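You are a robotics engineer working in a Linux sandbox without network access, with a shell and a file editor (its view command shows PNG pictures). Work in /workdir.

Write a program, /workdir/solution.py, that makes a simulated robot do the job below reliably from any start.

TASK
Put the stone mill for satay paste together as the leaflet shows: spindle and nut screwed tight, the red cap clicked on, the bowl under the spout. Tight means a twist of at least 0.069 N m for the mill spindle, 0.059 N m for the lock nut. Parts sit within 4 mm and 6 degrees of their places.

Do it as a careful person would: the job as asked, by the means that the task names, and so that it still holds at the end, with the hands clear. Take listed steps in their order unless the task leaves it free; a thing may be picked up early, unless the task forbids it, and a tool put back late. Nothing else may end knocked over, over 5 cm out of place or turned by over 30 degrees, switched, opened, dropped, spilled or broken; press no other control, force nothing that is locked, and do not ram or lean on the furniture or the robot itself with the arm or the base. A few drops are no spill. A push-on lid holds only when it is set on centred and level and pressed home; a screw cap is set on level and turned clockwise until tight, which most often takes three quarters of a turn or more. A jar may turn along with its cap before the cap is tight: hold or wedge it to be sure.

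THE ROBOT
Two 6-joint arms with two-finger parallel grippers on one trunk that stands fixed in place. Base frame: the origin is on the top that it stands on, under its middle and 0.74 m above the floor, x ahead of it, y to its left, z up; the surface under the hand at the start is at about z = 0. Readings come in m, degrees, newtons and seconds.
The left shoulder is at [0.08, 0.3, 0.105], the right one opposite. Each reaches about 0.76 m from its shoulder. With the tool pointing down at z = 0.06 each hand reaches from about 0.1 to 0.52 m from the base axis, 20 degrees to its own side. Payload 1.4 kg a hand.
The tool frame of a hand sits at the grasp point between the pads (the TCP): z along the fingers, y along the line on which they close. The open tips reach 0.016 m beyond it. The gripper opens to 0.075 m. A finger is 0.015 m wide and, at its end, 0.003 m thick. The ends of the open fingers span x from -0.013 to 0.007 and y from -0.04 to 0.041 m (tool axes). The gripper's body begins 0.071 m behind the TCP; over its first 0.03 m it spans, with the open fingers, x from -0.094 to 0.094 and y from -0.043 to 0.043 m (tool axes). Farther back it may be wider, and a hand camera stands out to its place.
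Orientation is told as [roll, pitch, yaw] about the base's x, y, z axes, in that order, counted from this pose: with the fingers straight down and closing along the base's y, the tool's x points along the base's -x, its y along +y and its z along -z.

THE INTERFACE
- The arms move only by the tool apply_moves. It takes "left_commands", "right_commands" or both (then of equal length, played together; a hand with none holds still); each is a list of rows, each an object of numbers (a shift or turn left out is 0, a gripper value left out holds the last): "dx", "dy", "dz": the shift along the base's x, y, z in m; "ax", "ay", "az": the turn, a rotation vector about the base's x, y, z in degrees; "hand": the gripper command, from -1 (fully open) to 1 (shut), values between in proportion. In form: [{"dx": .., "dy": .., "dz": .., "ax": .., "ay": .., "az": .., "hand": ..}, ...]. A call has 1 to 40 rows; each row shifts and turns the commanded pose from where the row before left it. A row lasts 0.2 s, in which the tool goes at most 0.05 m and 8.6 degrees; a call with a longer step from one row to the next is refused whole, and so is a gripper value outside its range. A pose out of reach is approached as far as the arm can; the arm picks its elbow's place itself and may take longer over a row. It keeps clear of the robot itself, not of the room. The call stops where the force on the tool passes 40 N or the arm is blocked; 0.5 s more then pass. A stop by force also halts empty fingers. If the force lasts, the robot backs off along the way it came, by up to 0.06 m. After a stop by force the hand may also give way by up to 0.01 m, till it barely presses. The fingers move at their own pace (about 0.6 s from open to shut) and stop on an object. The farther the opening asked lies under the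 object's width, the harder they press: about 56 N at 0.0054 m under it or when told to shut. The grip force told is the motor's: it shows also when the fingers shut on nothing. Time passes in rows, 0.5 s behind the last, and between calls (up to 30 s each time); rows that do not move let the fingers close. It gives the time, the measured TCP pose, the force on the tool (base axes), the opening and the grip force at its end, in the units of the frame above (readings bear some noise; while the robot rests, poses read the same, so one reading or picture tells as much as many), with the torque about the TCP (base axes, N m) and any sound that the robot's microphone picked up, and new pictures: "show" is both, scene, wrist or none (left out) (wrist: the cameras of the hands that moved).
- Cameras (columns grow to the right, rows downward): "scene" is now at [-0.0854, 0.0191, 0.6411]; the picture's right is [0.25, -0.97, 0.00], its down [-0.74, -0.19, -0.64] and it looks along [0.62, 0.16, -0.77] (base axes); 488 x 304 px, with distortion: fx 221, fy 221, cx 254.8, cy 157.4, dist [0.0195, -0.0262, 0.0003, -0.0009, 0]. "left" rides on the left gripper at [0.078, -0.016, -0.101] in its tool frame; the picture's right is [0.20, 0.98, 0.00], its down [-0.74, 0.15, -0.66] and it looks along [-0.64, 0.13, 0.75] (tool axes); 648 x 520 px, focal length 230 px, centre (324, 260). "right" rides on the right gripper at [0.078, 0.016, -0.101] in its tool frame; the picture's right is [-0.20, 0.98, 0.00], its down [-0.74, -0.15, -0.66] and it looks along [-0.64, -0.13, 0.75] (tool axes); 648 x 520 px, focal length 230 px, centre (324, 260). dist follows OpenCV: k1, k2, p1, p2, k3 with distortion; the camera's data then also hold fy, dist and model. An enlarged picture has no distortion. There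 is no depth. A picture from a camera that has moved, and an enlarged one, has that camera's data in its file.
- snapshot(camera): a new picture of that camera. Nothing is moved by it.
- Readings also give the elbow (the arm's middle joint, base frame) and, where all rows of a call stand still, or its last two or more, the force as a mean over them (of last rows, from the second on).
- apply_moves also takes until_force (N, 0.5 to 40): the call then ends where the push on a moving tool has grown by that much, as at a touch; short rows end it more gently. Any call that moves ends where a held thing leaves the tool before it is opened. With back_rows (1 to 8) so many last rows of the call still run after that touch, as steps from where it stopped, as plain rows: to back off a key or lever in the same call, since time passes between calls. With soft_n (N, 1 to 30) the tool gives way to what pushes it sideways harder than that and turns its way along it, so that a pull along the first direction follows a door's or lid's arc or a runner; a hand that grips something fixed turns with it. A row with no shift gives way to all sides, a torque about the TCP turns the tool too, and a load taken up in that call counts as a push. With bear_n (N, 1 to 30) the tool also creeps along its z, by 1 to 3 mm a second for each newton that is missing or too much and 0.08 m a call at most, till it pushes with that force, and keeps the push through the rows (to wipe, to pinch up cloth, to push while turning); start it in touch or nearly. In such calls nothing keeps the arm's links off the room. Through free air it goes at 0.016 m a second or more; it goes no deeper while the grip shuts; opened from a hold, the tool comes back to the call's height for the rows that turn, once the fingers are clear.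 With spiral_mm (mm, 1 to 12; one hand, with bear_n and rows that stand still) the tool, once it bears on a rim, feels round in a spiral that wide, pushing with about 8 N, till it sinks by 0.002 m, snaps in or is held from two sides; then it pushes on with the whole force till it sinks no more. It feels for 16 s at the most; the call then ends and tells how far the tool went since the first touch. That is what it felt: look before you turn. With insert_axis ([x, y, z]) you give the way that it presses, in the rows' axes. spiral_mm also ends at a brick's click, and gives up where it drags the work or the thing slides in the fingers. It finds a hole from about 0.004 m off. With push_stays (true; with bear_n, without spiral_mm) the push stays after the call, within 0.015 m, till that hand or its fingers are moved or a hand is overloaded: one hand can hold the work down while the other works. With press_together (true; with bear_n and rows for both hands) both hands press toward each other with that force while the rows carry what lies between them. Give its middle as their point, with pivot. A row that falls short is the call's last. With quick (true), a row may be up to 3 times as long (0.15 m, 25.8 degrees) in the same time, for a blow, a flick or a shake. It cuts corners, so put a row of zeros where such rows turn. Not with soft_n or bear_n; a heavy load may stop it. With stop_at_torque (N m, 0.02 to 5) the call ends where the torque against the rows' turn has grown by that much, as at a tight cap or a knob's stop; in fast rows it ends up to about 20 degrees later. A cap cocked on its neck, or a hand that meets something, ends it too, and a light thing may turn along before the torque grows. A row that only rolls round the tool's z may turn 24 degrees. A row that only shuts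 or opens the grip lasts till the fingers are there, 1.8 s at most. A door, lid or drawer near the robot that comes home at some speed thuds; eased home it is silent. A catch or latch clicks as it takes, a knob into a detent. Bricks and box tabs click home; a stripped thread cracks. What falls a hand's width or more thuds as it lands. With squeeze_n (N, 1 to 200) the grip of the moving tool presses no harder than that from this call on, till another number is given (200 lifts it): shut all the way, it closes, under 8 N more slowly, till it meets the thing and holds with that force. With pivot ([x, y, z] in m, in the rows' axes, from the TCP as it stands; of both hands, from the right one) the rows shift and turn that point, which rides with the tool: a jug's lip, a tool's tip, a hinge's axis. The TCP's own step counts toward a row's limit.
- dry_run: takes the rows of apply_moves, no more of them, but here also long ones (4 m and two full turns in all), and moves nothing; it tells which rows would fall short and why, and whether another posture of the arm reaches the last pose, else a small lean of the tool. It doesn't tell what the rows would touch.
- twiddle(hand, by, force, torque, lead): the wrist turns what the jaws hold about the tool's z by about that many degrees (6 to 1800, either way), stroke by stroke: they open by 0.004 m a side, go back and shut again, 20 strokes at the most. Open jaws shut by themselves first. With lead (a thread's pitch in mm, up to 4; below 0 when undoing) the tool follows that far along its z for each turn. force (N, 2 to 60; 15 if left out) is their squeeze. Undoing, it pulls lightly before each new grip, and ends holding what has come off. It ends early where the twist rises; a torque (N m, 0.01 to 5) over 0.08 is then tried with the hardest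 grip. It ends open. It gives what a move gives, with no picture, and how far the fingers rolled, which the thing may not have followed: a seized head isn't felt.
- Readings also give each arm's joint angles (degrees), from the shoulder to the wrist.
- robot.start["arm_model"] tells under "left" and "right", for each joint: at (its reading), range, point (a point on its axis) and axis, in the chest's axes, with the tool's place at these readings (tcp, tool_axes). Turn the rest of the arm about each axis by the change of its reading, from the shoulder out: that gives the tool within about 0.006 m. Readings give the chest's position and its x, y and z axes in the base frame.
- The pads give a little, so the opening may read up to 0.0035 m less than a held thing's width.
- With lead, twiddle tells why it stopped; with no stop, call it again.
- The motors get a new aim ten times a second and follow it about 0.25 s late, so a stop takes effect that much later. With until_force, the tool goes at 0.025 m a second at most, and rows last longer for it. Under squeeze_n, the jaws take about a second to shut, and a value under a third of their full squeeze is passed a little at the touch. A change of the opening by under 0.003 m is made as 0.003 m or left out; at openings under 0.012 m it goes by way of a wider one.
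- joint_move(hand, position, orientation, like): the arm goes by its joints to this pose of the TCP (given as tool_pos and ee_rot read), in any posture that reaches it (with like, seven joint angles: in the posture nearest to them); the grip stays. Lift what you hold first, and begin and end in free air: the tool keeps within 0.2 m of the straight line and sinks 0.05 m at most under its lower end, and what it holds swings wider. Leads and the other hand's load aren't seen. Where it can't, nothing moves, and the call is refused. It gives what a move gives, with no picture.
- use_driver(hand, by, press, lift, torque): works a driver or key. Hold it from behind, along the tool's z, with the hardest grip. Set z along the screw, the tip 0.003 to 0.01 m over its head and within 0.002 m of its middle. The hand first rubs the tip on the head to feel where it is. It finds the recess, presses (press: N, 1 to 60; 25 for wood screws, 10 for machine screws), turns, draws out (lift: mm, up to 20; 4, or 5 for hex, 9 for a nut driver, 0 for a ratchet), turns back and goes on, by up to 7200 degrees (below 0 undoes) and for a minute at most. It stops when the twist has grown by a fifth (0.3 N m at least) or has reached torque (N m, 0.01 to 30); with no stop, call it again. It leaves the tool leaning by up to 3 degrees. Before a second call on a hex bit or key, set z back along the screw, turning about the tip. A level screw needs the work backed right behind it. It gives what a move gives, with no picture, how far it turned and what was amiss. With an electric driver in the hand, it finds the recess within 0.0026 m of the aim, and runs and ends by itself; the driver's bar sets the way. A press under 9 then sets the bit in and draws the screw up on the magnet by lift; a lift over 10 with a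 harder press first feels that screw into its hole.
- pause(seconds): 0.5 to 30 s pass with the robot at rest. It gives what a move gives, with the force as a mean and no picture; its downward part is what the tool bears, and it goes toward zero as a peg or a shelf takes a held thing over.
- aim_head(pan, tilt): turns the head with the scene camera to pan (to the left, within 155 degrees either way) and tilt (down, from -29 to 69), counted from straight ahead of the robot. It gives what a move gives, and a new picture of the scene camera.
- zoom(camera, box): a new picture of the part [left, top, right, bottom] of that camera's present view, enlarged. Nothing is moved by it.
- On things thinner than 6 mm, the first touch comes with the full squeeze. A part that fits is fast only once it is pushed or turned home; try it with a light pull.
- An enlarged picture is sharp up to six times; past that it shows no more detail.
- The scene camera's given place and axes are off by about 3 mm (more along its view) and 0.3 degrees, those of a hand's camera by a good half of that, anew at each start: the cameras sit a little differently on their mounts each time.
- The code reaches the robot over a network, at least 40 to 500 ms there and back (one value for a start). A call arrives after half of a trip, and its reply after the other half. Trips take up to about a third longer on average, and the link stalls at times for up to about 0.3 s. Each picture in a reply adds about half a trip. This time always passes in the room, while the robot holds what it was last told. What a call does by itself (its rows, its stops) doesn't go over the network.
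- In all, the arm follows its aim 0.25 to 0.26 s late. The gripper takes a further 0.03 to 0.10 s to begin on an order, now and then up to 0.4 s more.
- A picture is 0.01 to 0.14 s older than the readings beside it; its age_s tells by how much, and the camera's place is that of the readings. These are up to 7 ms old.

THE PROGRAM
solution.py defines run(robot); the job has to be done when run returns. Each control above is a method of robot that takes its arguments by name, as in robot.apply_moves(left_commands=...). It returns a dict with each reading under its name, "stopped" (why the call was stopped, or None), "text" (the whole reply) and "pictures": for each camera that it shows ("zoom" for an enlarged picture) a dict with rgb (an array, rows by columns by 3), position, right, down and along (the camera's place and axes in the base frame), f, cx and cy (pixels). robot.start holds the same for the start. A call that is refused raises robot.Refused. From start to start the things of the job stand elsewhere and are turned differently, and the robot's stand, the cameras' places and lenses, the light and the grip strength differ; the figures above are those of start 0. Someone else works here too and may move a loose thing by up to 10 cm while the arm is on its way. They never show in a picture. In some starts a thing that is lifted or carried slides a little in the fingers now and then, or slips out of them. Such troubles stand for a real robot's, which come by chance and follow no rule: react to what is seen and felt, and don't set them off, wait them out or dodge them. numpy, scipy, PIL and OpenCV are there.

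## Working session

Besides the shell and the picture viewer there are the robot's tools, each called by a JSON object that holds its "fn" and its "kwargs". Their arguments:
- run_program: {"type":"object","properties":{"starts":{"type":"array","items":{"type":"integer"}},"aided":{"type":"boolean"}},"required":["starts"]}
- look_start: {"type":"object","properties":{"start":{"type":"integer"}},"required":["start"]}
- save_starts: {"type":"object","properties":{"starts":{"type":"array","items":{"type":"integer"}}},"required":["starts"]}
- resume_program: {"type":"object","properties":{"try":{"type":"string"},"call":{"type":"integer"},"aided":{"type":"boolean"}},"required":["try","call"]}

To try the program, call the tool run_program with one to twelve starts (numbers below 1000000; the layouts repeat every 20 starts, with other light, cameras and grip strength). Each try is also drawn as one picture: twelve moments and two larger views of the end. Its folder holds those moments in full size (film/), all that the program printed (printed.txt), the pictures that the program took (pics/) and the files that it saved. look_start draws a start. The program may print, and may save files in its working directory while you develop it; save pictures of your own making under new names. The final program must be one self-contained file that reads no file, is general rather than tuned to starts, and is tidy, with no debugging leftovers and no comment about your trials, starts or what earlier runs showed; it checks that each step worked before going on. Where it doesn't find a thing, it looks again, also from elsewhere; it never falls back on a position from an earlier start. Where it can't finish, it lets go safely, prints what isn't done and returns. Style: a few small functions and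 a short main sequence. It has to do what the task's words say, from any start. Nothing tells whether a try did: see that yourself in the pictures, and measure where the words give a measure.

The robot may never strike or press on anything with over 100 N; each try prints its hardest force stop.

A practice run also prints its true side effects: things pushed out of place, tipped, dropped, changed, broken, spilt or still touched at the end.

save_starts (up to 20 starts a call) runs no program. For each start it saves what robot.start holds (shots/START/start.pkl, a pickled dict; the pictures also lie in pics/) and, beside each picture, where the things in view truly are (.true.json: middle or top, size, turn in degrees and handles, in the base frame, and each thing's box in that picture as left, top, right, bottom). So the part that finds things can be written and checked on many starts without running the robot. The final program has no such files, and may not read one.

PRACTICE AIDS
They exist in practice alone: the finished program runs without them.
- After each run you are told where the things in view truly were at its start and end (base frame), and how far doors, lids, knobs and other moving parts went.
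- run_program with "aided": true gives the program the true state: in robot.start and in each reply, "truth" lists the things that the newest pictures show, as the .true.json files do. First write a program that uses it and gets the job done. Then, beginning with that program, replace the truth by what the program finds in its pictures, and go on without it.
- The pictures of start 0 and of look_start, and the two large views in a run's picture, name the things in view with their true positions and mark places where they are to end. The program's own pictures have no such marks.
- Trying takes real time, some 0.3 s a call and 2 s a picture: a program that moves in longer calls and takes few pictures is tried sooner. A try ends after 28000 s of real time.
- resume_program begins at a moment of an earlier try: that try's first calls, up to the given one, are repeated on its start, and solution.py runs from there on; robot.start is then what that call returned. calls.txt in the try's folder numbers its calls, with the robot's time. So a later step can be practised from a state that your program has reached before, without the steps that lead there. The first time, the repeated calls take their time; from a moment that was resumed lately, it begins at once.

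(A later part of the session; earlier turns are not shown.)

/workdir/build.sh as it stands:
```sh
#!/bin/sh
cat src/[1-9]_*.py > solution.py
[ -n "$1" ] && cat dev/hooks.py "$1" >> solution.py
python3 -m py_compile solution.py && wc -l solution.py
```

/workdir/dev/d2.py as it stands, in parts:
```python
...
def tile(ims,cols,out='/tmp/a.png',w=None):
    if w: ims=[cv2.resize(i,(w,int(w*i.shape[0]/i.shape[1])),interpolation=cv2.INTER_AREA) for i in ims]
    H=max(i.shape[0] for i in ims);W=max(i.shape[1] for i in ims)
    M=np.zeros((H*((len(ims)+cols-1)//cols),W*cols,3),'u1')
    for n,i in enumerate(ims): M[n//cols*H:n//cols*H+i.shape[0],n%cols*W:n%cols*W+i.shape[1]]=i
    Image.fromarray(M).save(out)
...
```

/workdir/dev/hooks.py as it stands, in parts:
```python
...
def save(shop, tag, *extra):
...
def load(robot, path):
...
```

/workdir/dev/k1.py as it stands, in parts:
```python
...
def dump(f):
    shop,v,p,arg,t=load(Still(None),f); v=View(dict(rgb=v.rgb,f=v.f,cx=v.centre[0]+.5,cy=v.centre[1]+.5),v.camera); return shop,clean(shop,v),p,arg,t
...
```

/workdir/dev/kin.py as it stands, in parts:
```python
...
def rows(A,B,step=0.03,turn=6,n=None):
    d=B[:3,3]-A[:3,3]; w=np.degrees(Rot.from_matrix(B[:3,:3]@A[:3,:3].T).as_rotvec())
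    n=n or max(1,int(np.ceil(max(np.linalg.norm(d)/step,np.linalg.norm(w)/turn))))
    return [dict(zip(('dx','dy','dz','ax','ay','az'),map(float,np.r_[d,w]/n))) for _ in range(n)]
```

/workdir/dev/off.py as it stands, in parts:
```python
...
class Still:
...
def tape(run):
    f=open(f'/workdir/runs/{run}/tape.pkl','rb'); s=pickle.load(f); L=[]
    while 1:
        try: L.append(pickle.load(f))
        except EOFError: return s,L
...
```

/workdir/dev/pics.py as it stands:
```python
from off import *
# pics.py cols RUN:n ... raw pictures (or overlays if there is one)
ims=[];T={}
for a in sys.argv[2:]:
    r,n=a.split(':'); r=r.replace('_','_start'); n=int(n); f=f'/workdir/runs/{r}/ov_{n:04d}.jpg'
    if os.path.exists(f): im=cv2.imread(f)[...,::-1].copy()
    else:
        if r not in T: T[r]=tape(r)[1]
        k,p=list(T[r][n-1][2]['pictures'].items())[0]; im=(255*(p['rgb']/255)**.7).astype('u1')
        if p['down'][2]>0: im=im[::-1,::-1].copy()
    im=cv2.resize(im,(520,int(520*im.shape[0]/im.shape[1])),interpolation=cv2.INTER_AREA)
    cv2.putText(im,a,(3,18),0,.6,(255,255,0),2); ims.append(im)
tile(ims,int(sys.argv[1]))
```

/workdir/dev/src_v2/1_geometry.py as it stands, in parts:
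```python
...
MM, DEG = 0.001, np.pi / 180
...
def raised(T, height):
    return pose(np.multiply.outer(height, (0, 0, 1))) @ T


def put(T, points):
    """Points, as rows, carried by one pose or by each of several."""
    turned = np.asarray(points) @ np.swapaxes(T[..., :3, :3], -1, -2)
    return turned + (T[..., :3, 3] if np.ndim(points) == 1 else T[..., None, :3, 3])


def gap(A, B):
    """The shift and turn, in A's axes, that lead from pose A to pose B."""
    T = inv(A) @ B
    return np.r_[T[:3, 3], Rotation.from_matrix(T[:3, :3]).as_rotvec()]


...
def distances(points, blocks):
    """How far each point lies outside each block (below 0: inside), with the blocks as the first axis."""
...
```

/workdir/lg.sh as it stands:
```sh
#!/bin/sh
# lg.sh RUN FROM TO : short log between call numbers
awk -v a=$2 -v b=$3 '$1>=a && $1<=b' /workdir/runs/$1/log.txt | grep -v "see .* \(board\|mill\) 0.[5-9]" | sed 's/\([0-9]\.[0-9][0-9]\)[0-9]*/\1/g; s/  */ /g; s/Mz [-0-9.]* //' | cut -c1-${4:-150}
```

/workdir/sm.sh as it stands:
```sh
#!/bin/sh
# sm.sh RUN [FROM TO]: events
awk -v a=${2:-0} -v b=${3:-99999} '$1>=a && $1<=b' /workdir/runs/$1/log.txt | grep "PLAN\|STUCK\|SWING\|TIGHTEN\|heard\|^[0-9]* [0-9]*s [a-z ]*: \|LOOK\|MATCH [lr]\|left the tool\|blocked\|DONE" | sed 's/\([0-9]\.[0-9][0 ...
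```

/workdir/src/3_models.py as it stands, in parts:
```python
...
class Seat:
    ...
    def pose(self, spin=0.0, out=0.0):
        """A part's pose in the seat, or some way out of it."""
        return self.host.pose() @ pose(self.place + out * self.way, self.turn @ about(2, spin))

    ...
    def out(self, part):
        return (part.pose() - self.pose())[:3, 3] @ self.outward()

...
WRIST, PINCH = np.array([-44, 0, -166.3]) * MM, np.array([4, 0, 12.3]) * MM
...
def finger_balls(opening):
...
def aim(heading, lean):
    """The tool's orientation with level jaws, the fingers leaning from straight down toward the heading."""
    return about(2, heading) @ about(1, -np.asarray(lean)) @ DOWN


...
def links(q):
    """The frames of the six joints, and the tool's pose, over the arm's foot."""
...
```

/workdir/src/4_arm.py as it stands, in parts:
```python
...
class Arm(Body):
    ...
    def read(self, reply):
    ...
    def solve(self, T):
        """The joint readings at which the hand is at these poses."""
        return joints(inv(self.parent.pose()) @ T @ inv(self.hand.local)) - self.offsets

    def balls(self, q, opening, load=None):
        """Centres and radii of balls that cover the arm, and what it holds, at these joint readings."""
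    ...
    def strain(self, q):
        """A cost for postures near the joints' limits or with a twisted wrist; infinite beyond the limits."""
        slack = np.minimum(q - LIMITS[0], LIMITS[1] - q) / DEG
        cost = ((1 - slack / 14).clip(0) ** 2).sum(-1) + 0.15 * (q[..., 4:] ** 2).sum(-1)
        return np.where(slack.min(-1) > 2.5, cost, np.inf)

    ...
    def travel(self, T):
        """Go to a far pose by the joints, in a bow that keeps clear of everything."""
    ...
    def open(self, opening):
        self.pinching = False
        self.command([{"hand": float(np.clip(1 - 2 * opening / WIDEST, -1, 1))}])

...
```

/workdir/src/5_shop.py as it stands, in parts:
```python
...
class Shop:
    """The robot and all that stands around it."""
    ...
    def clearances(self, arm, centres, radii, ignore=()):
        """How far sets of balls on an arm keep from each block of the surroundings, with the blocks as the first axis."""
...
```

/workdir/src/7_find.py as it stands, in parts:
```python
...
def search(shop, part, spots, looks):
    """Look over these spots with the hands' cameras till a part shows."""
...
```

```bash
cd /workdir && export OMP_NUM_THREADS=1 OPENBLAS_NUM_THREADS=1 && ./lg.sh 021_start33 484 527 130 | grep "see\|TRUTH\|feed" | head -50; ./lg.sh 021_start23 325 360 130 | grep "see\|TRUTH" | head -30; python3 dev/pics.py 3 021_33:493 021_33:494 021_33:518 021_23:335 021_23:336 021_23:522 021_33:90 021_33:125 021_33:126
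```

```text
486 864s see right f561 crank arm 0.62 [-0.21 -0.19 -0.32 0.08 -0.01 0.02] 
494 879s see right f562 crank arm 0.50 [ 0.05 -5.1 0.89 -0.51 0.31 3.01] 
494 879s see right f562 spindle 0.00 [0. 0. 0. 0. 0. 0.] MISS
494 879s see scene f1140 spindle 0.12 [ 0. 0. 0. -0. 0. -0.] MISS
494 879s see scene f1140 crank arm 0.00 [-0. 0. 0. -0. 0. -0.] MISS
499 883s see right f548 crank arm 0.47 [-0. -0.09 0.19 -0.07 0.06 0.01] 
499 883s see right f548 spindle 0.00 [ 0. 0. 0. -0. 0. -0.] MISS
499 883s see scene f1140 spindle 0.00 [-0. 0. 0. -0. 0. -0.] MISS
499 883s see scene f1140 crank arm 0.00 [ 0. 0. 0. 0. 0. -0.] MISS
504 886s see right f546 crank arm 0.48 [ 0.01 -0.04 0.01 0.08 -0.11 0.01] 
504 886s see right f546 spindle 0.00 [ 0. -0. 0. -0. -0. -0.] MISS
504 886s see scene f1140 spindle 0.00 [ 0. 0. 0. -0. 0. -0.] MISS
504 886s see scene f1140 crank arm 0.00 [-0. -0. 0. 0. -0. -0.] MISS
506 890s TRUTH crank arm [0.43, -0.01, 0.21] -73.0 0 belief [428. -16.63 215.51] out 32.4 spin 20.1
507 891s feed 32.16 2.76 [ 0.73 0.77 0. 0.27 -0.02 -0.17]
508 892s feed 31.92 5.06 [-0.22 0.7 0. 0.65 0.27 -0.03]
509 893s feed 31.58 7.19 [-0.14 0.37 0. 0.7 0.3 0.06]
510 894s feed 31.11 9.66 [-0.23 0.5 0. 0.32 0.02 -0.09]
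511 895s feed 27.87 9.81 [ 1.53 -0.24 0. 0.1 -0.28 -0.08]
512 896s feed 19.12 10.95 [ 0.75 -0.87 0. -0.24 -0.42 0.04]
513 898s feed 6.36 10.06 [ 1.19 1.05 0. -0.05 -0.27 -0.04]
514 899s feed 3.28 12.15 [ 0.46 0.84 0. 0.13 -0.13 -0.22]
515 900s feed -0.98 12.92 [ 0.62 1.98 -0. 0.53 -0.07 -0.23]
516 901s feed -1.38 16.36 [-0.14 2.28 -0. 1.37 0.68 -0.3 ]
519 901s see right f509 crank arm 0.21 [ 0. -0. 0. 0. -0. 0.] MISS
519 901s see right f509 crank arm 0.41 [ 0. -0. 0. 0. -0. 0.] MISS
519 901s see right f509 spindle 0.09 [-0. 0. -0. 0. 0. -0.] MISS
519 901s see scene f1140 spindle 0.00 [ 0. 0. 0. -0. -0. -0.] MISS
519 901s see scene f1140 crank arm 0.00 [-0. -0. 0. -0. 0. -0.] MISS
519 901s TRUTH crank arm [0.44, -0.01, 0.19] -83.0 27 belief [429.64 -17.83 181.74] out -0.7 spin 19.5
524 907s see right f657 mill 0.44 [0.16 0.02 0.03 0.02 0.01 0. ] 
524 907s see right f657 upper stone 0.35 [ 0. 0. 0. 0. -0. 0.] MISS
524 907s see right f657 upper stone 0.38 [ 0. 0. 0. 0. -0. 0.] MISS
524 907s see right f657 crank arm 0.25 [ 0. -0. 0. -0. -0. -0.] MISS
524 907s see right f657 crank arm 0.20 [ 0. -0. 0. -0. -0. -0.] MISS
526 917s see scene f1140 upper stone 0.77 [ 0.02 -0.08 0.01 0.01 -0.03 -0.13] 
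526 917s see scene f1140 crank arm 0.25 [ 0. 0. 0. 0. -0. -0.] MISS
526 917s see scene f1140 crank arm 0.25 [ 0. 0. 0. 0. -0. -0.] MISS
335 605s see right f700 brass ring 0.16 [ 0. -0. -0. -0. -0. -0.] MISS
335 605s see right f700 brass ring 0.27 [ 0. -0. -0. -0. -0. -0.] MISS
335 605s see right f700 spindle 0.67 [-0.01 0.06 -0.07 -0.06 -0.05 -0.01] 
335 605s see scene f1097 spindle 0.63 [ 0.01 -0.11 -0.02 -0. 0. 0.02] 
335 605s see scene f1097 brass ring 0.00 [ 0. 0. 0. -0. -0. 0.] MISS
335 605s TRUTH brass ring [0.41, 0.07, 0.16] -84.0 17 belief [422.51 87.4 132.78] out 31.4 spin -29.6
342 612s see right f700 brass ring 0.07 [ 0. 0. 0. -0. 0. 0.] MISS
342 612s see right f700 brass ring 0.10 [ 0. 0. 0. -0. 0. 0.] MISS
342 612s see right f700 spindle 0.60 [ 0.45 -0.55 0.23 0.08 0.04 -0.03] 
342 612s see scene f1098 spindle 0.41 [-0.01 -0. 0. -0.01 -0. -0. ] 
342 612s see scene f1098 brass ring 0.30 [ 0. 0. 0. 0. -0. 0.] MISS
351 620s see right f700 brass ring 0.11 [-0. 0. -0. -0. -0. 0.] MISS
351 620s see right f700 brass ring 0.34 [-0. 0. -0. -0. -0. 0.] MISS
351 620s see right f700 spindle 0.53 [ 0.06 -0.15 0.12 0. -0.03 -0.02] 
351 620s see scene f1097 spindle 0.61 [-0.02 -0.05 -0.01 0. 0.01 0.01] 
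351 620s see scene f1097 brass ring 0.31 [-0. 0. 0. -0. 0. -0.] MISS
356 623s see right f700 brass ring 0.12 [ 0. -0. 0. -0. 0. 0.] MISS
356 623s see right f700 brass ring 0.28 [ 0. -0. 0. -0. 0. 0.] MISS
356 623s see right f700 spindle 0.52 [ 0.04 -0.05 0.06 -0.01 -0.01 -0. ] 
356 623s see scene f1097 spindle 0.65 [-0.01 -0.03 -0.01 0.01 0. 0. ] 
356 623s see scene f1097 brass ring 0.37 [-0. 0. 0. 0. 0. 0.] MISS
358 626s TRUTH brass ring [0.40, 0.06, 0.21] -83.0 22 belief [409.96 72.85 185.21] out 83.7 spin -29.9Traceback (most recent call last):
  File "/workdir/dev/pics.py", line 9, in <module>
    k,p=list(T[r][n-1][2]['pictures'].items())[0]; im=(255*(p['rgb']/255)**.7).astype('u1')
        ~~~~~~~~~~~~~~~~~~~~~~~~~~~~~~~~~~~~~~^^^
IndexError: list index out of range
```

View /tmp/a.png

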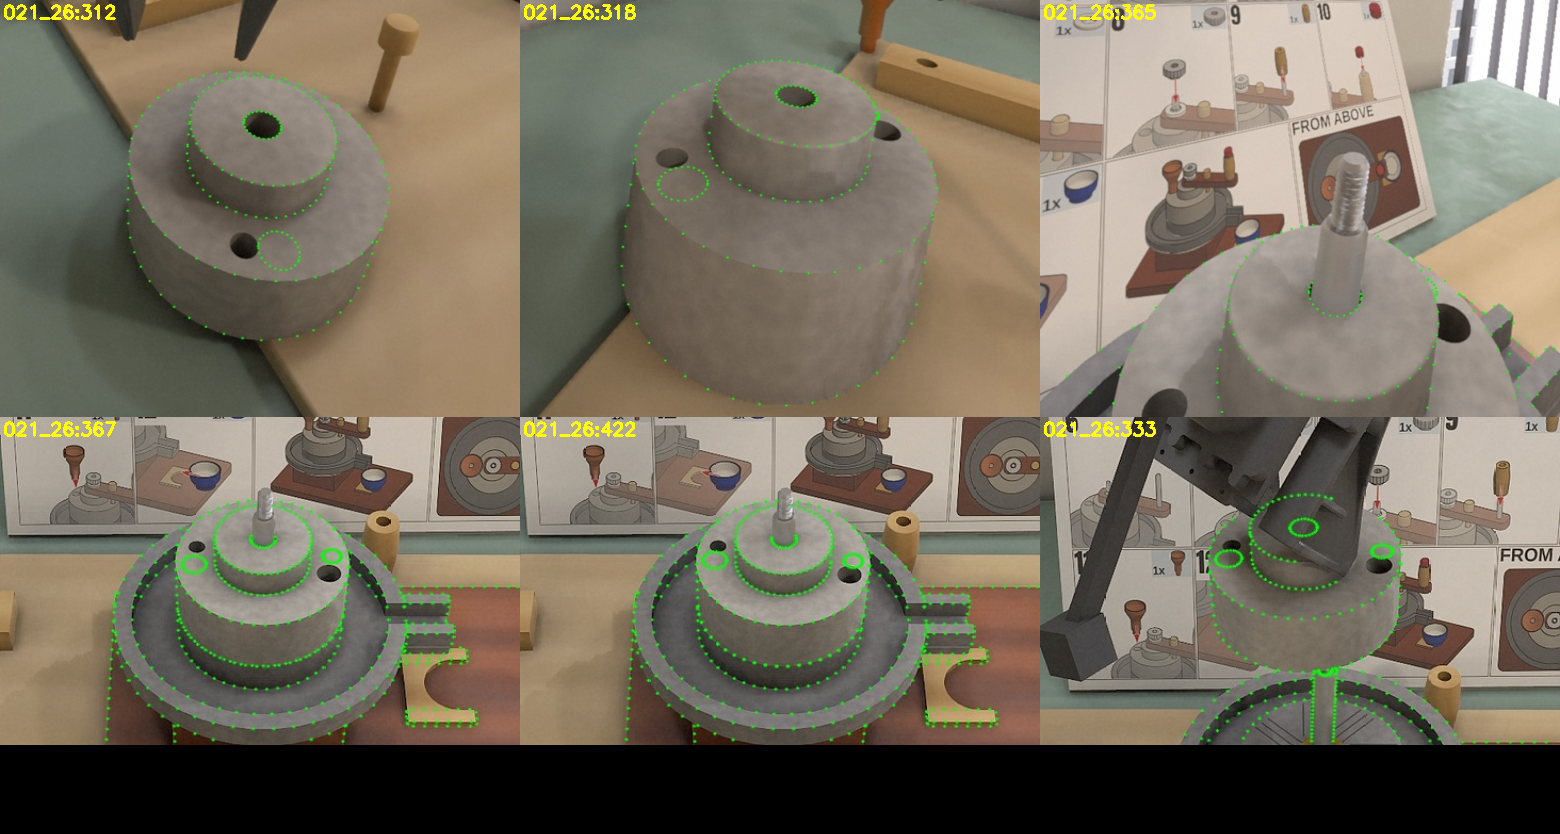

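```bash
cd /workdir && export OMP_NUM_THREADS=1 OPENBLAS_NUM_THREADS=1 && cat > dev/pics.py <<'EOF'
from off import *
# pics.py cols RUN:n ... the overlay (or raw picture) nearest at or before call n
ims=[];T={}
for a in sys.argv[2:]:
    r,n=a.split(':'); raw=n.endswith('r'); r=r.replace('_','_start'); n=int(n.rstrip('r'))
    if not raw:
        while not os.path.exists(f:=f'/workdir/runs/{r}/ov_{n:04d}.jpg'): n-=1
        im=cv2.imread(f)[...,::-1].copy()
    else:
        if r not in T: T[r]=tape(r)[1]
        while not T[r][n-1][2].get('pictures'): n-=1
        k,p=list(T[r][n-1][2]['pictures'].items())[0]; im=(255*(p['rgb']/255)**.7).astype('u1')
        if p['down'][2]>0: im=im[::-1,::-1].copy()
    W=min(520,1500//int(sys.argv[1])); im=cv2.resize(im,(W,int(W*im.shape[0]/im.shape[1])),interpolation=cv2.INTER_AREA)
    cv2.putText(im,'%s:%d'%(a.split(':')[0],n),(3,18),0,.6,(255,255,0),2); ims.append(im)
tile(ims,int(sys.argv[1]))
EOF
./lg.sh 021_start33 74 135 130 | grep "see\|TRUTH\|feed\|pull" | head -70;  python3 dev/pics.py 4 021_33:493 021_33:494 021_33:518 021_23:334 021_23:335 021_23:521 021_33:90 021_33:125
```

```text
77 175s see left f585 spindle 0.66 [ 0.13 0.02 0. 0. -0.01 0. ] 
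77 175s see scene f1140 spindle 0.48 [ 0.12 0.02 0.01 -0.02 0.04 0. ] 
79 178s TRUTH spindle [0.41, 0.02, 0.14] -139.0 1 belief [412.55 24.26 145.44] out 10.5 spin 40.0
80 180s feed 10.61 3.08 [ 0.42 0.26 0. 0.02 -0.37 0.13]
81 181s feed 9.83 5.29 [ 0.34 -0.19 0. 0.16 -0.55 0.06]
82 182s feed 9.48 7.98 [ 0.33 -0.25 0. -0.07 -0.38 -0.01]
83 183s feed 9.68 11.21 [ 0.49 -0.07 0. -0.03 -0.58 -0.01]
84 184s feed 9.29 13.85 [ 0.38 -0.35 0. -0.11 -0.19 -0.01]
87 184s see left f614 spindle 0.67 [-0.06 -0. 0.01 0.01 -0.01 0. ] 
87 184s see scene f1140 spindle 0.45 [ 0.08 0. -0.04 0. 0.06 0. ] 
87 184s TRUTH spindle [0.41, 0.02, 0.14] -139.0 0 belief [411.46 23.52 144.96] out 10.0 spin 39.9
91 194s pull 10.99 27.75
97 197s see left f546 spindle 0.60 [ 0.57 0.12 0.14 0.16 -0.71 -0. ] 
97 197s see scene f1140 spindle 0.59 [-0.26 -0.1 0.08 0.03 -0.07 0. ] 
107 208s see left f565 spindle 0.63 [-0.83 -0.14 -0.11 -0.11 0.8 -0. ] 
107 208s see scene f1140 spindle 0.46 [ 0.22 0.09 -0.11 -0.06 0.21 -0. ] 
112 212s see left f573 spindle 0.62 [-0.09 -0.02 0.08 0.04 -0.14 0. ] 
112 212s see scene f1140 spindle 0.60 [ 0.27 0.11 0. 0.02 -0.09 -0. ] 
114 215s TRUTH spindle [0.41, 0.02, 0.14] 176.0 1 belief [410.73 24.26 146.54] out 11.6 spin -4.9
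115 216s feed 10.15 1.55 [-0.67 -0.05 0. 0.12 0.14 0.06]
116 218s feed 9.80 4.21 [-0.45 0.5 0. 0.21 -0.25 0.15]
117 219s feed 9.60 7.01 [ 0.39 -0.05 0. 0.3 -0.23 -0. ]
118 220s feed 9.59 10.01 [ 0.26 0.16 0. 0.33 -0.33 0.1 ]
119 221s feed 9.50 12.92 [ 0.3 0.04 0. 0.18 -0.15 -0.15]
122 221s see left f609 spindle 0.65 [-0.4 -0.1 0.03 -0.03 0.18 0. ] 
122 221s see scene f1140 spindle 0.64 [ 0.15 0.11 0. -0.01 0.03 -0.01] 
122 221s TRUTH spindle [0.41, 0.02, 0.14] 176.0 0 belief [412.78 25.65 145.05] out 10.1 spin -4.8
126 232s pull 11.20 30.29
132 236s see left f550 spindle 0.68 [-0.15 -0.02 0. 0.03 0.03 0. ] 
132 236s see scene f1140 spindle 0.55 [ 0.29 0.08 -0.21 -0.1 0.34 -0.01] 
```

View /tmp/a.png

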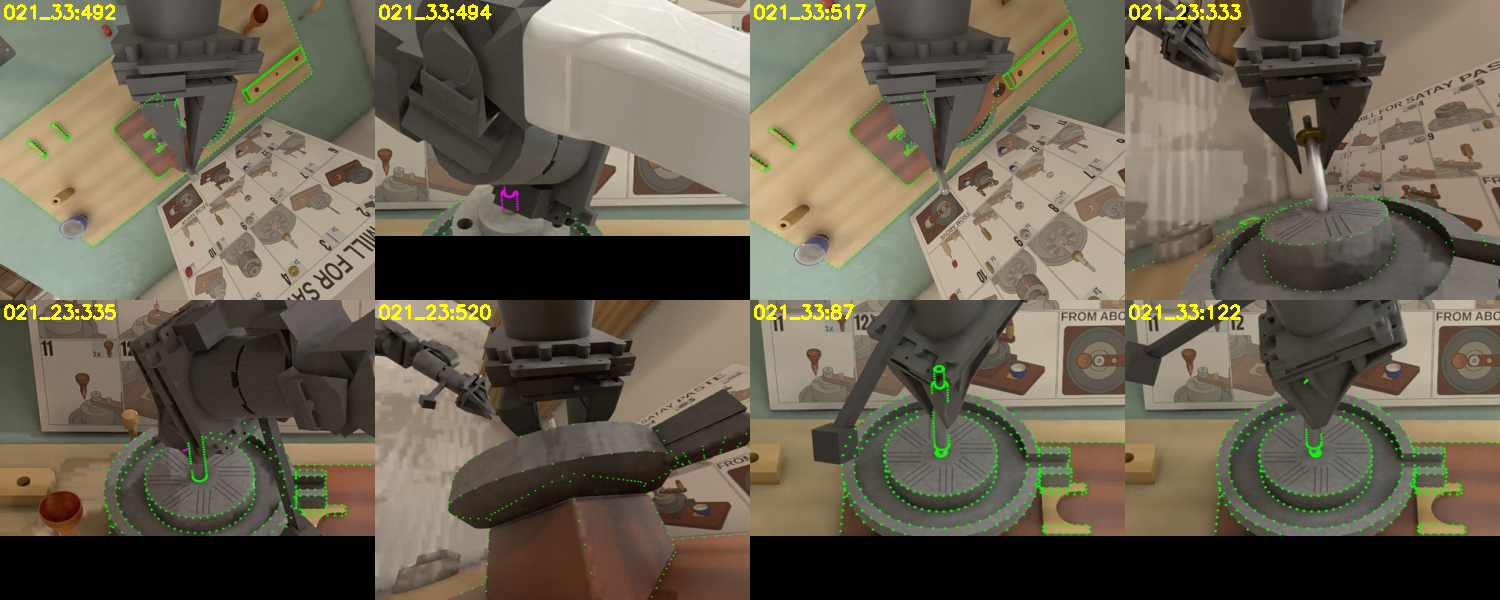

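```bash
cd /workdir && export OMP_NUM_THREADS=1 OPENBLAS_NUM_THREADS=1 && ./sm.sh 021_start35 | cut -c1-2600; grep -h "robot's body\|robot itself\|would meet" runs/02*/log.txt | cut -c1-420 | head -5; grep -c "would meet" runs/0[12]*/log.txt | grep -v ":0"
```

```text
41 LOOK spindle left 10 10 0.51 10;42 MATCH left spindle 0.33 -1;59 LOOK spindle left 10 10 0.60 15;60 MATCH left spindle 0.62 17;62 PLAN spindle left cost 0.0 lean 45 ;116 TIGHTEN left 19 lean 40;252 LOOK brass ring left 10 10 0.89 19;253 MATCH left brass ring 0.85 26;255 PLAN brass ring right cost 2.3 lean 45 ;314 LOOK upper stone left 9 9 0.63 53;315 MATCH left upper stone 0.76 76;317 PLAN upper stone left cost 2.5 lean 45 ;371 SWING upper stone right 19.79 0.0;394 LOOK crank arm right 9 9 0.73 58;395 MATCH right crank arm 0.67 52;397 PLAN crank arm right cost 0.1 lean 38 ;446 LOOK drive peg left 9 9 0.83 25;447 MATCH left drive peg 0.82 25;449 PLAN drive peg left cost 1.3 lean 45 ;486 STUCK drive peg 12.74;548 LOOK white washer right 10 10 0.84 16;549 MATCH right white washer 0.96 28;551 PLAN white washer left cost 1.1 lean 38 ;607 LOOK lock nut right 10 13 0.50 4;608 MATCH right lock nut 0.23 -6;625 LOOK lock nut right 10 10 0.64 10;626 MATCH right lock nut 0.58 6;628 PLAN lock nut left cost 2.6 lean 90 ;650 lock nut: the fingers missed it;672 LOOK lock nut left 9 9 0.90 5;673 MATCH left lock nut 0.00 -inf;676 LOOK lock nut left 9 9 0.76 9;677 MATCH left lock nut 0.46 4;680 LOOK lock nut right 7 8 0.84 7;681 MATCH right lock nut 0.47 2;684 LOOK lock nut right 103 319 0.58 4;685 MATCH right lock nut 0.39 -0;688 LOOK lock nut left 93 216 0.51 7;689 MATCH left lock nut 0.40 0;692 LOOK lock nut right 54 123 0.64 14;693 MATCH right lock nut 0.68 16;695 lock nut: there is no way to hold it;713 LOOK lock nut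 left 9 9 0.51 5;714 MATCH left lock nut 0.25 -6;717 LOOK lock nut right 89 315 0.50 3;718 MATCH right lock nut 0.28 -6;721 LOOK lock nut left 111 226 0.54 7;722 MATCH left lock nut 0.39 -1;725 LOOK lock nut right 52 115 0.63 14;726 MATCH right lock nut 0.65 15;728 lock nut: there is no way to hold it;746 LOOK lock nut left 10 10 0.63 8;747 MATCH left lock nut 0.62 8;749 lock nut: there is no way to hold it;767 LOOK lock nut left 9 9 0.65 11;768 MATCH left lock nut 0.64 10;770 PLAN lock nut left cost 2.5 lean 90 ;792 stopped in row 1 (left hand): the held thing left the tool;792 lock nut: the fingers missed it;814 LOOK lock nut right 7 9 0.87 6;815 MATCH right lock nut 0.62 4;817 lock nut: there is no way to hold it;835 LOOK lock nut left 9 9 0.57 7;836 MATCH left lock nut 0.63 7;838 PLAN lock nut left cost 5.9 lean 75 ;842 lock nut: it does not lie as it did;862 LOOK lock nut left 8 8 0.62 10;863 MATCH left lock nut 0.56 7;865 lock nut: there is no way to hold it;
834 1507s   mv r 20 [-306.12  139.04 -267.46]  p [ 107.9 -188.8  148.7] F [0.3, 0.8, 0.9] Mz -0.04 o 35.6 0.1 right hand out of reach, approached as far as the arm can: row 19 (row 19: the arm would meet the robot's body; short by 0.006 m and 2.0 degrees)
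635 1112s   mv l 4 [ -0.11   0.74 -19.76]  p [123.6 167.9  43.8] F [0.1, -0.4, -0.7] Mz 0.02 o 49.4 0.1 left hand out of reach, approached as far as the arm can: row 1 (row 1: the arm would meet the robot's body; short by 0.006 m and 0.0 degrees)
636 1113s   mv l 4 [ -0.     0.34 -12.39]  p [123.5 168.   43.8] F [-0.8, -0.7, 1.5] Mz -0.01 o 49.4 0.0 left hand out of reach, approached as far as the arm can: row 1 (row 1: the arm would meet the robot's body; short by 0.005 m and 0.0 degrees)
637 1114s   mv l 3 [  0.07   0.18 -10.86]  p [123.5 168.   43.8] F [0.0, -0.8, 0.6] Mz 0.04 o 49.4 0.1 left hand out of reach, approached as far as the arm can: row 1 (row 1: the arm would meet the robot's body; short by 0.011 m and 0.0 degrees)
638 1115s   mv l 3 [ 0.07  0.12 -9.31]  p [123.5 168.   43.8] F [-0.6, 0.1, 0.7] Mz 0.03 o 49.4 0.1 left hand out of reach, approached as far as the arm can: row 1 (row 1: the arm would meet the robot's body; short by 0.009 m and 0.0 degrees)
runs/021_start29/log.txt:1
runs/021_start35/log.txt:28
```

```bash
cd /workdir && export OMP_NUM_THREADS=1 OPENBLAS_NUM_THREADS=1 && cat > dev/m2.py <<'EOF'
from off import *
for run in ('021_start35','021_start29'):
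    s,L=tape(run); shop=Shop(Still(s)); last=None
    for n,(name,kw,r) in enumerate(L):
        if 'would meet' in r['text']:
            a=shop.arms['right_commands' in kw]; a.read(r)
            if last is not None and np.abs(last-a.q).max()<.03: continue
            last=a.q; fr=[a.foot@f for f in links(a.q)]; c,rad=a.balls(a.q,a.opening)
            trunk=np.hypot(c[:,0],c[:,1])-rad; own=np.hypot(*(c-a.foot[:3,3])[:-5,:2].T)-rad[:-5]
            print(run,n+1,a.name,a.q/DEG,'tcp',fr[-1][:3,3]/MM,'trunk %.0f'%(trunk.min()/MM),c[trunk.argmin()]/MM,'own %.0f'%(own.min()/MM),c[own.argmin()]/MM, 'wrist',fr[4][:3,3]/MM)
print(s['arm_model']['left']['point'][:2])
EOF
python3 dev/m2.py; python3 dev/pics.py 3 021_35:16r 021_35:607 021_35:626 021_35:634 021_35:642 021_35:672
```

```text
021_start35 635 left [-84.04 113.29  51.59   9.42   1.94  93.29] tcp [123.6 167.9  43.8] trunk 107 [ 53.63 119.11 115.58] own 82 [ 78.08 195.86 124.04] wrist [ 75.78 148.99 207.96]
021_start35 777 left [-83.21 111.23  52.07   9.     1.53  94.53] tcp [124.2 169.2  41.1] trunk 106 [ 54.89 118.39 112.11] own 83 [ 51.97 193.63 122.43] wrist [ 78.48 144.94 205.15]
021_start29 834 right [ 57.6  146.32  62.15   5.46   8.81  -8.38] tcp [ 107.9 -188.8  148.7] trunk 160 [  81.2  -165.03  254.29] own -11 [  57.1  -300.33  228.54] wrist [  93.97 -246.47  310.17]
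[[0.06, 0.3, -0.0409], [0.08, 0.2999, 0.0]]
```

View /tmp/a.png

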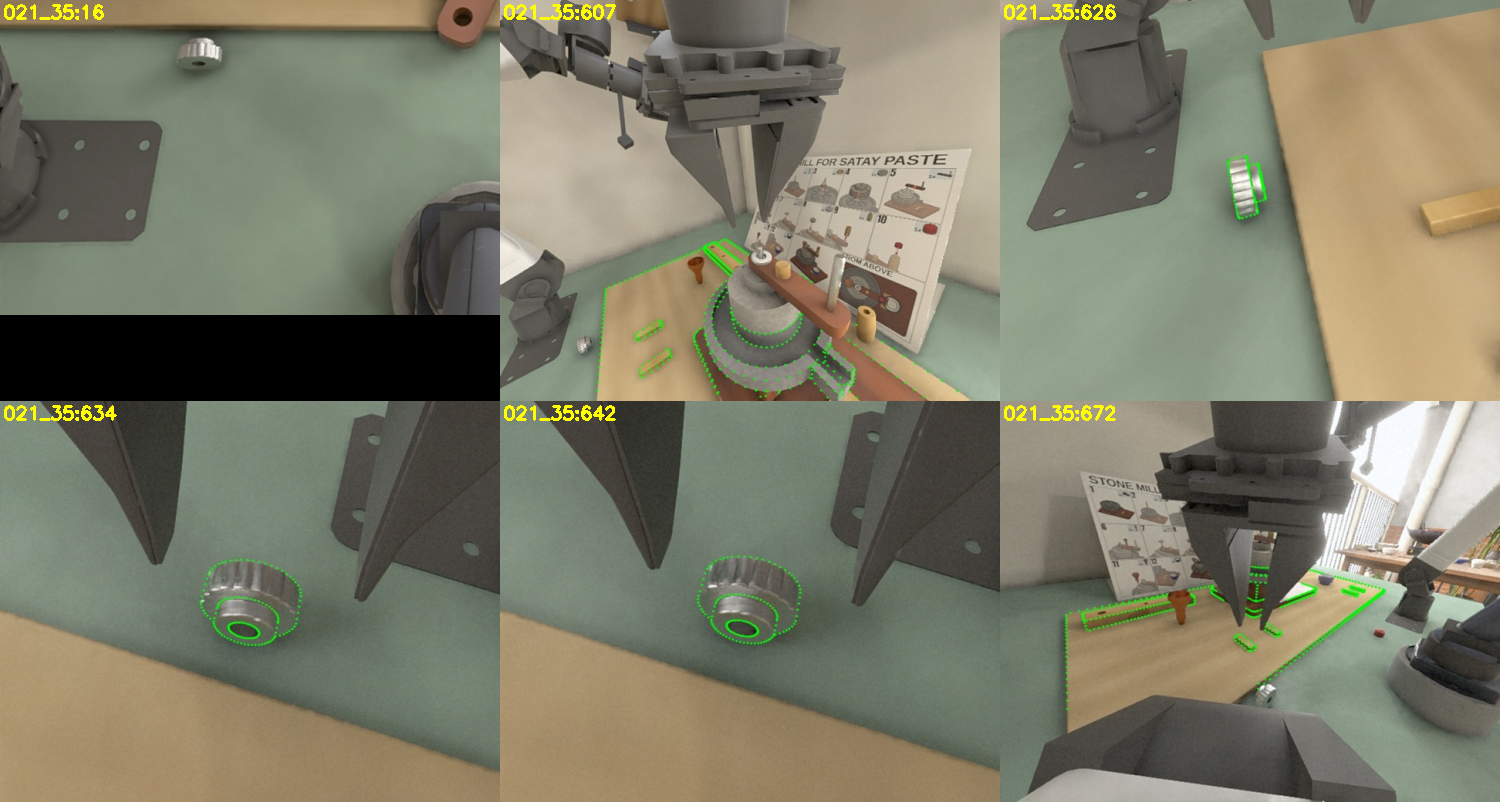

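```bash
cd /workdir && cat > dev/t8.py <<'EOF'
def trial(robot):
    shop = Shop(robot); arm = shop.arms[0]; out = []; rnd = np.random.default_rng(1)
    arm.open(0.049)
    arm.travel(pose((0.25, 0.15, 0.16), aim(-40 * DEG, 10 * DEG)))
    n = 0
    while n < 420:
        if n == 300: arm.open(0.075)
        place = rnd.uniform((0.06, 0.05, 0.005), (0.2, 0.26, 0.005)) if n % 3 else np.array((0.134, 0.182, 0.005)) + rnd.normal(0, (.008, .008, 0))
        T = pose(place, aim(rnd.uniform(-np.pi, np.pi), rnd.uniform(-40, 40) * DEG)) @ pose(-PINCH)
        down = raised(T, np.linspace(0.12, 0, 25)); q = arm.solve(down)
        if not np.isfinite(arm.strain(q)).all(): continue
        n += 1
        poses = links(np.vstack([np.linspace(arm.q, q[0], 12), q[1:]]))[-1]; rows = []
        for A, B in zip(poses, poses[1:]):
            step = (gap(A, B).reshape(2, 3) @ A[:3, :3].T) / [[1], [DEG]]
            rows.append(dict(zip(("dx", "dy", "dz", "ax", "ay", "az"), step.ravel().tolist())))
        try: r = robot.dry_run(left_commands=rows)
        except robot.Refused as e: r = {'text': 'REFUSED ' + str(e)}
        out.append((q, arm.opening, r['text'], {k: v for k, v in r.items() if k not in ('text', 'pictures', 'truth')}))
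    pickle.dump(out, open('probe.pkl', 'wb'))
    for o in out[:4]: print(o[2][:400])
EOF
./build.sh dev/t8.py
```

```text
1613 solution.py
```

{"fn": "run_program", "kwargs": {"starts": [15]}}

```text
start 15: the program ran to its end; ended at 115 s after 423 calls; force stops 0; side effects: none; picture: runs/022_start15/film.png
truly, at the start (base frame, m): brass bearing ring middle [0.224, 0.135, 0.019], turned -90.0 degrees; upper millstone middle [0.224, 0.282, 0.034], turned 73.0 degrees; crank arm middle [0.197, -0.003, 0.044], turned -23.0 degrees; drive peg middle [0.3, 0.14, 0.036], turned 38.0 degrees; white washer middle [0.224, 0.07, 0.018], turned -90.0 degrees; crank grip middle [0.482, -0.106, 0.033], turned 89.0 degrees; feed hopper middle [0.34, 0.19, 0.039], turned 134.0 degrees; small blue bowl middle [0.308, -0.32, 0.025], turned -80.0 degrees; mill spindle middle [0.424, 0.295, 0.055], turned -90.0 degrees; lock nut middle [0.134, 0.182, 0.013], turned 94.0 degrees; grip cap middle [0.087, -0.112, 0.007], turned -37.0 degrees; stone mill base middle [0.364, -0.07, 0.054], turned -90.0 degrees; stone mill board middle [0.324, -0.065, 0.014], turned -90.0 degrees; stone mill leaflet middle [0.611, 0.049, 0.133], turned -91.0 degrees
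truly, at the end (base frame, m): brass bearing ring middle [0.224, 0.135, 0.019], turned -90.0 degrees; upper millstone middle [0.224, 0.282, 0.034], turned 73.0 degrees; crank arm middle [0.197, -0.003, 0.044], turned -23.0 degrees; white washer middle [0.224, 0.07, 0.018], turned -90.0 degrees; crank grip middle [0.482, -0.106, 0.033], turned 89.0 degrees; feed hopper middle [0.34, 0.19, 0.039], turned 134.0 degrees; small blue bowl middle [0.308, -0.32, 0.025], turned -80.0 degrees; mill spindle middle [0.424, 0.295, 0.055], turned -90.0 degrees; lock nut middle [0.134, 0.182, 0.013], turned 94.0 degrees; grip cap middle [0.087, -0.112, 0.007], turned -37.0 degrees; stone mill base middle [0.364, -0.07, 0.054], turned -90.0 degrees; stone mill board middle [0.324, -0.065, 0.014], turned -90.0 degrees; stone mill leaflet middle [0.611, 0.049, 0.133], turned -91.0 degrees
left hand would fall short: row 18, 19, 20, 21, 22, 23, 24, 25, 26, 27, 28, 29, 30, 31, 32, 33, 34, 35 (row 18: the arm would meet the robot's body; short by 0.005 m and 0.0 degrees; no clear posture reaches the last pose from here; it does with the tool turned by [-1.0, 13.0, -7.0] degrees about the base axes)
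every row is in reach
every row is in reach
left hand would fall short: row 30, 31, 32, 33, 34, 35 (row 30: the arm would meet the robot's body; short by 0.004 m and 0.0 degrees; no clear posture reaches the last pose from here; it does with the tool turned by [7.0, 26.0, -13.0] degrees about the base axes)
```

```bash
cd /workdir && export OMP_NUM_THREADS=1 OPENBLAS_NUM_THREADS=1 && cat > dev/m3.py <<'EOF'
from off import *
import re
P=pickle.load(open('/workdir/runs/022_start15/probe.pkl','rb')); s=pickle.load(open('/workdir/shots/15/start.pkl','rb')); shop=Shop(Still(s)); a=shop.arms[0]
print(P[0][3].keys())
X=[]
for q,o,t,_ in P:
    m=re.search(r'\(row (\d+): ([^;]*)',t)
    if not m: X.append((q[-1],o,0)); continue
    k=int(m[1])-11
    if 'body' not in m[2]: print(m[2]); continue
    X.append((q[max(k,0)],o,1 if k>0 else 2))
print(np.bincount([x[2] for x in X]))
import matplotlib; matplotlib.use('Agg')
EOF
python3 dev/m3.py 2>&1 | tail -8; cat >> dev/m3.py <<'EOF'
EOF
sed -i '$d' dev/m3.py; cat >> dev/m3.py <<'EOF'
from scipy.optimize import least_squares
H=np.array([a.foot@links(x[0])[-1] for x in X]); kind=np.array([x[2] for x in X]); op=np.array([x[1] for x in X])
im=np.full((700,1400,3),255,'u1')
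for T,k,o in zip(H,kind,op):
    c=[(0,160,0),(255,0,0),(0,0,255)][k]; p=put(T,PINCH)*1e3
    cv2.circle(im,(int(700-2.4*p[1]),int(700-3*p[0])),3,c,-1)
    if k==1: cv2.circle(im,(int(1400-2.4*p[1]),int(690-4*p[2])),3,(int(p[0]-60)*2,0,255-int(p[0]-60)*2),-1)
for y in range(0,300,50): cv2.putText(im,str(y),(int(700-2.4*y),690),0,.5,(0,0,0)); cv2.putText(im,str(y),(0,int(700-3*y)),0,.5,(0,0,0)); cv2.putText(im,str(y),(720,int(690-4*y)),0,.5,(0,0,0))
Image.fromarray(im).save('/tmp/a.png')
pickle.dump((X,H,kind,op),open('/tmp/probe2.pkl','wb'))
EOF
python3 dev/m3.py | tail -3
```

```text
dict_keys(['stopped', 'left hand would fall short'])
[269 149   2]
Traceback (most recent call last):
  File "/workdir/dev/m3.py", line 13, in <module>
    import matplotlib; matplotlib.use('Agg')
    ^^^^^^^^^^^^^^^^^
ModuleNotFoundError: No module named 'matplotlib'
dict_keys(['stopped', 'left hand would fall short'])
[269 149   2]
```

View /tmp/a.png

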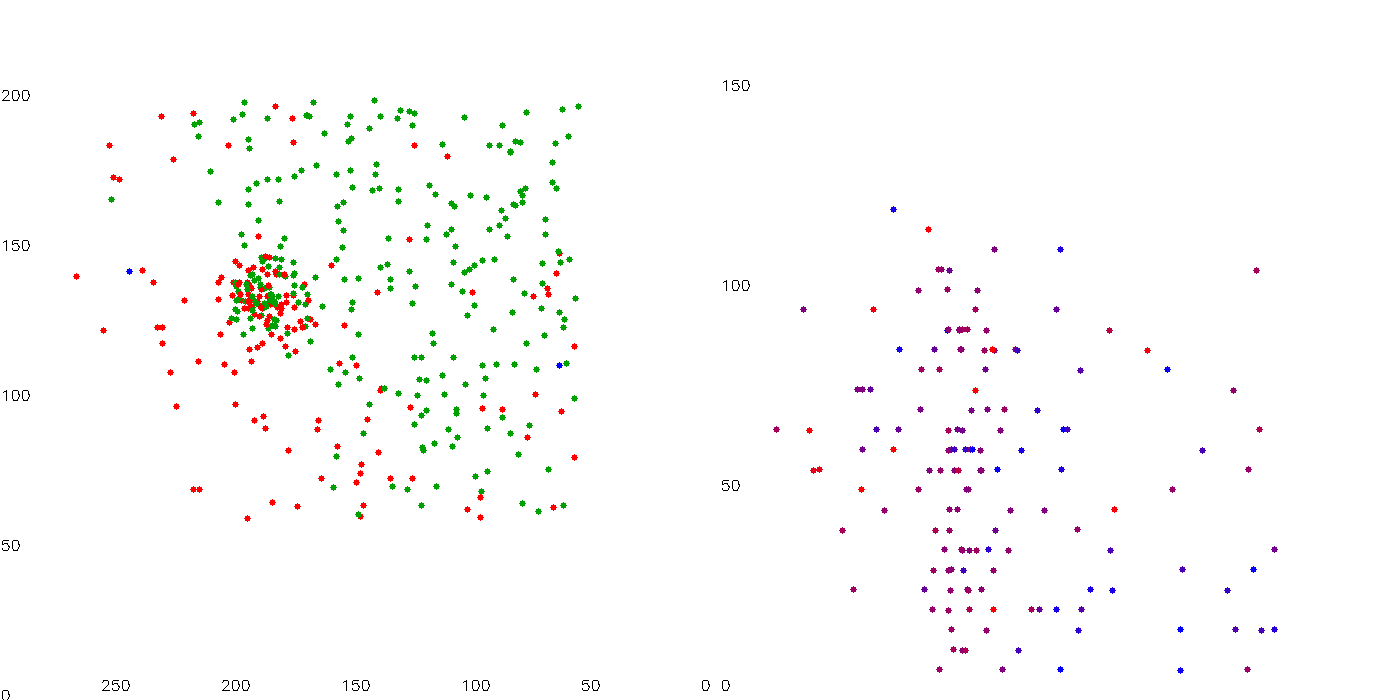

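```bash
cd /workdir && export OMP_NUM_THREADS=1 OPENBLAS_NUM_THREADS=1 && cat > dev/m4.py <<'EOF'
from off import *
from scipy.optimize import differential_evolution
X,H,kind,op=pickle.load(open('/tmp/probe2.pkl','rb')); s=pickle.load(open('/workdir/shots/15/start.pkl','rb')); shop=Shop(Still(s)); a=shop.arms[0]
C=[a.balls(x[0],x[1]) for x in X]; cen=np.array([c[0] for c in C]); rad=np.array([c[1] for c in C])
g=shop.clearances(a,cen,rad[0])[:3]*1e3
for k in (0,1): print(k,np.percentile(g.min(0)[kind==k],[0,5,25,50,75,95,100]))
n=len(finger_balls(.05))
def gaps(p):
    R,h,Rt,ht,Rp,hp,Rt2=p
    blocks=np.array([(.06-R,.3-R,0,.06+R,.3+R,h,R),(-Rt,-Rt,0,Rt,Rt,ht,Rt),(.06-Rp,.3-Rp,0,.06+Rp,.3+Rp,hp,Rp),(-Rt2,-Rt2,0,Rt2,Rt2,.7,Rt2)])
    return (distances(cen[:,:-5],blocks)-rad[:,:-5]).min(-1)
def loss(p):
    d=gaps(p).min(0)*1e3
    return (d[kind>0].clip(0)**1.2).sum()*3+((-d[kind==0]).clip(0)**1.2).sum()
r=differential_evolution(loss,[(.05,.15),(.05,.3),(.05,.2),(0,.3),(.05,.18),(0,.1),(.05,.15)],maxiter=25,popsize=8,seed=0,polish=False); print(r.x*1e3,r.fun)
d=gaps(r.x)*1e3
for k in (0,1): print(k,np.percentile(d.min(0)[kind==k],[0,5,25,50,75,95,100]),np.bincount(d.argmin(0)[kind==k]))
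for i in np.flatnonzero(kind==1)[np.argsort(-d.min(0)[kind==1])][:14]: print('%.0f'%d.min(0)[i],X[i][0]/DEG,put(H[i],PINCH)*1e3)
EOF
python3 dev/m4.py
```

```text
0 [-49.37 -26.29  -2.47  14.86  33.59  64.36 102.61]
1 [-101.73  -55.27  -18.81   -5.64    7.14   17.69   28.65]
[ 57.89 206.12  56.89   8.29 100.41  66.36  50.23] 1333.853189980226
0 [-30.35 -13.73   0.68  12.76  32.51  61.46  87.54] [ 34   1 153  81]
1 [-61.57 -45.98 -32.74 -17.42  -5.11   3.84  12.31] [90  0 42 17]
12 [-105.88  117.71   55.98    5.8     1.88   74.63] [ 73.71 157.78  60.  ]
8 [-86.02 117.86  44.58  28.56 -15.35  53.72] [ 61.02 141.45   5.  ]
8 [-78.61 101.35  54.42  19.02   4.59  41.26] [132.49 172.29  15.  ]
7 [-91.62 108.72  50.92  13.28  14.19  63.17] [141.85 176.45  35.  ]
7 [-84.99  97.95  52.13   8.45  31.92  53.35] [195.39 211.14  60.  ]
6 [-101.96  117.81   47.21   18.8    28.92  -82.13] [ 72.49 143.12  20.  ]
4 [-89.18 118.39  41.67  29.48  27.44 110.02] [184.91 118.85  45.  ]
4 [-66.17 123.64  48.11  40.5   -7.47  11.64] [135.76  94.76  50.  ]
4 [-97.38 115.88  46.65  18.65   5.8  101.57] [103.71 132.84  20.  ]
2 [-106.92  120.43   45.45   16.55    5.98  112.21] [ 73.67 129.05  25.  ]
2 [-76.91 116.12  48.95  14.73   0.76  75.46] [138.04 179.93  25.  ]
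2 [-77.97 106.29  50.28  20.18   3.38  46.  ] [131.08 182.3   10.  ]
1 [-84.14 117.89  48.43  13.41   4.25  86.31] [134.7  169.56  30.  ]
1 [-107.1   110.95   45.96   19.24   26.12   81.32] [135.84 134.24  40.  ]
```

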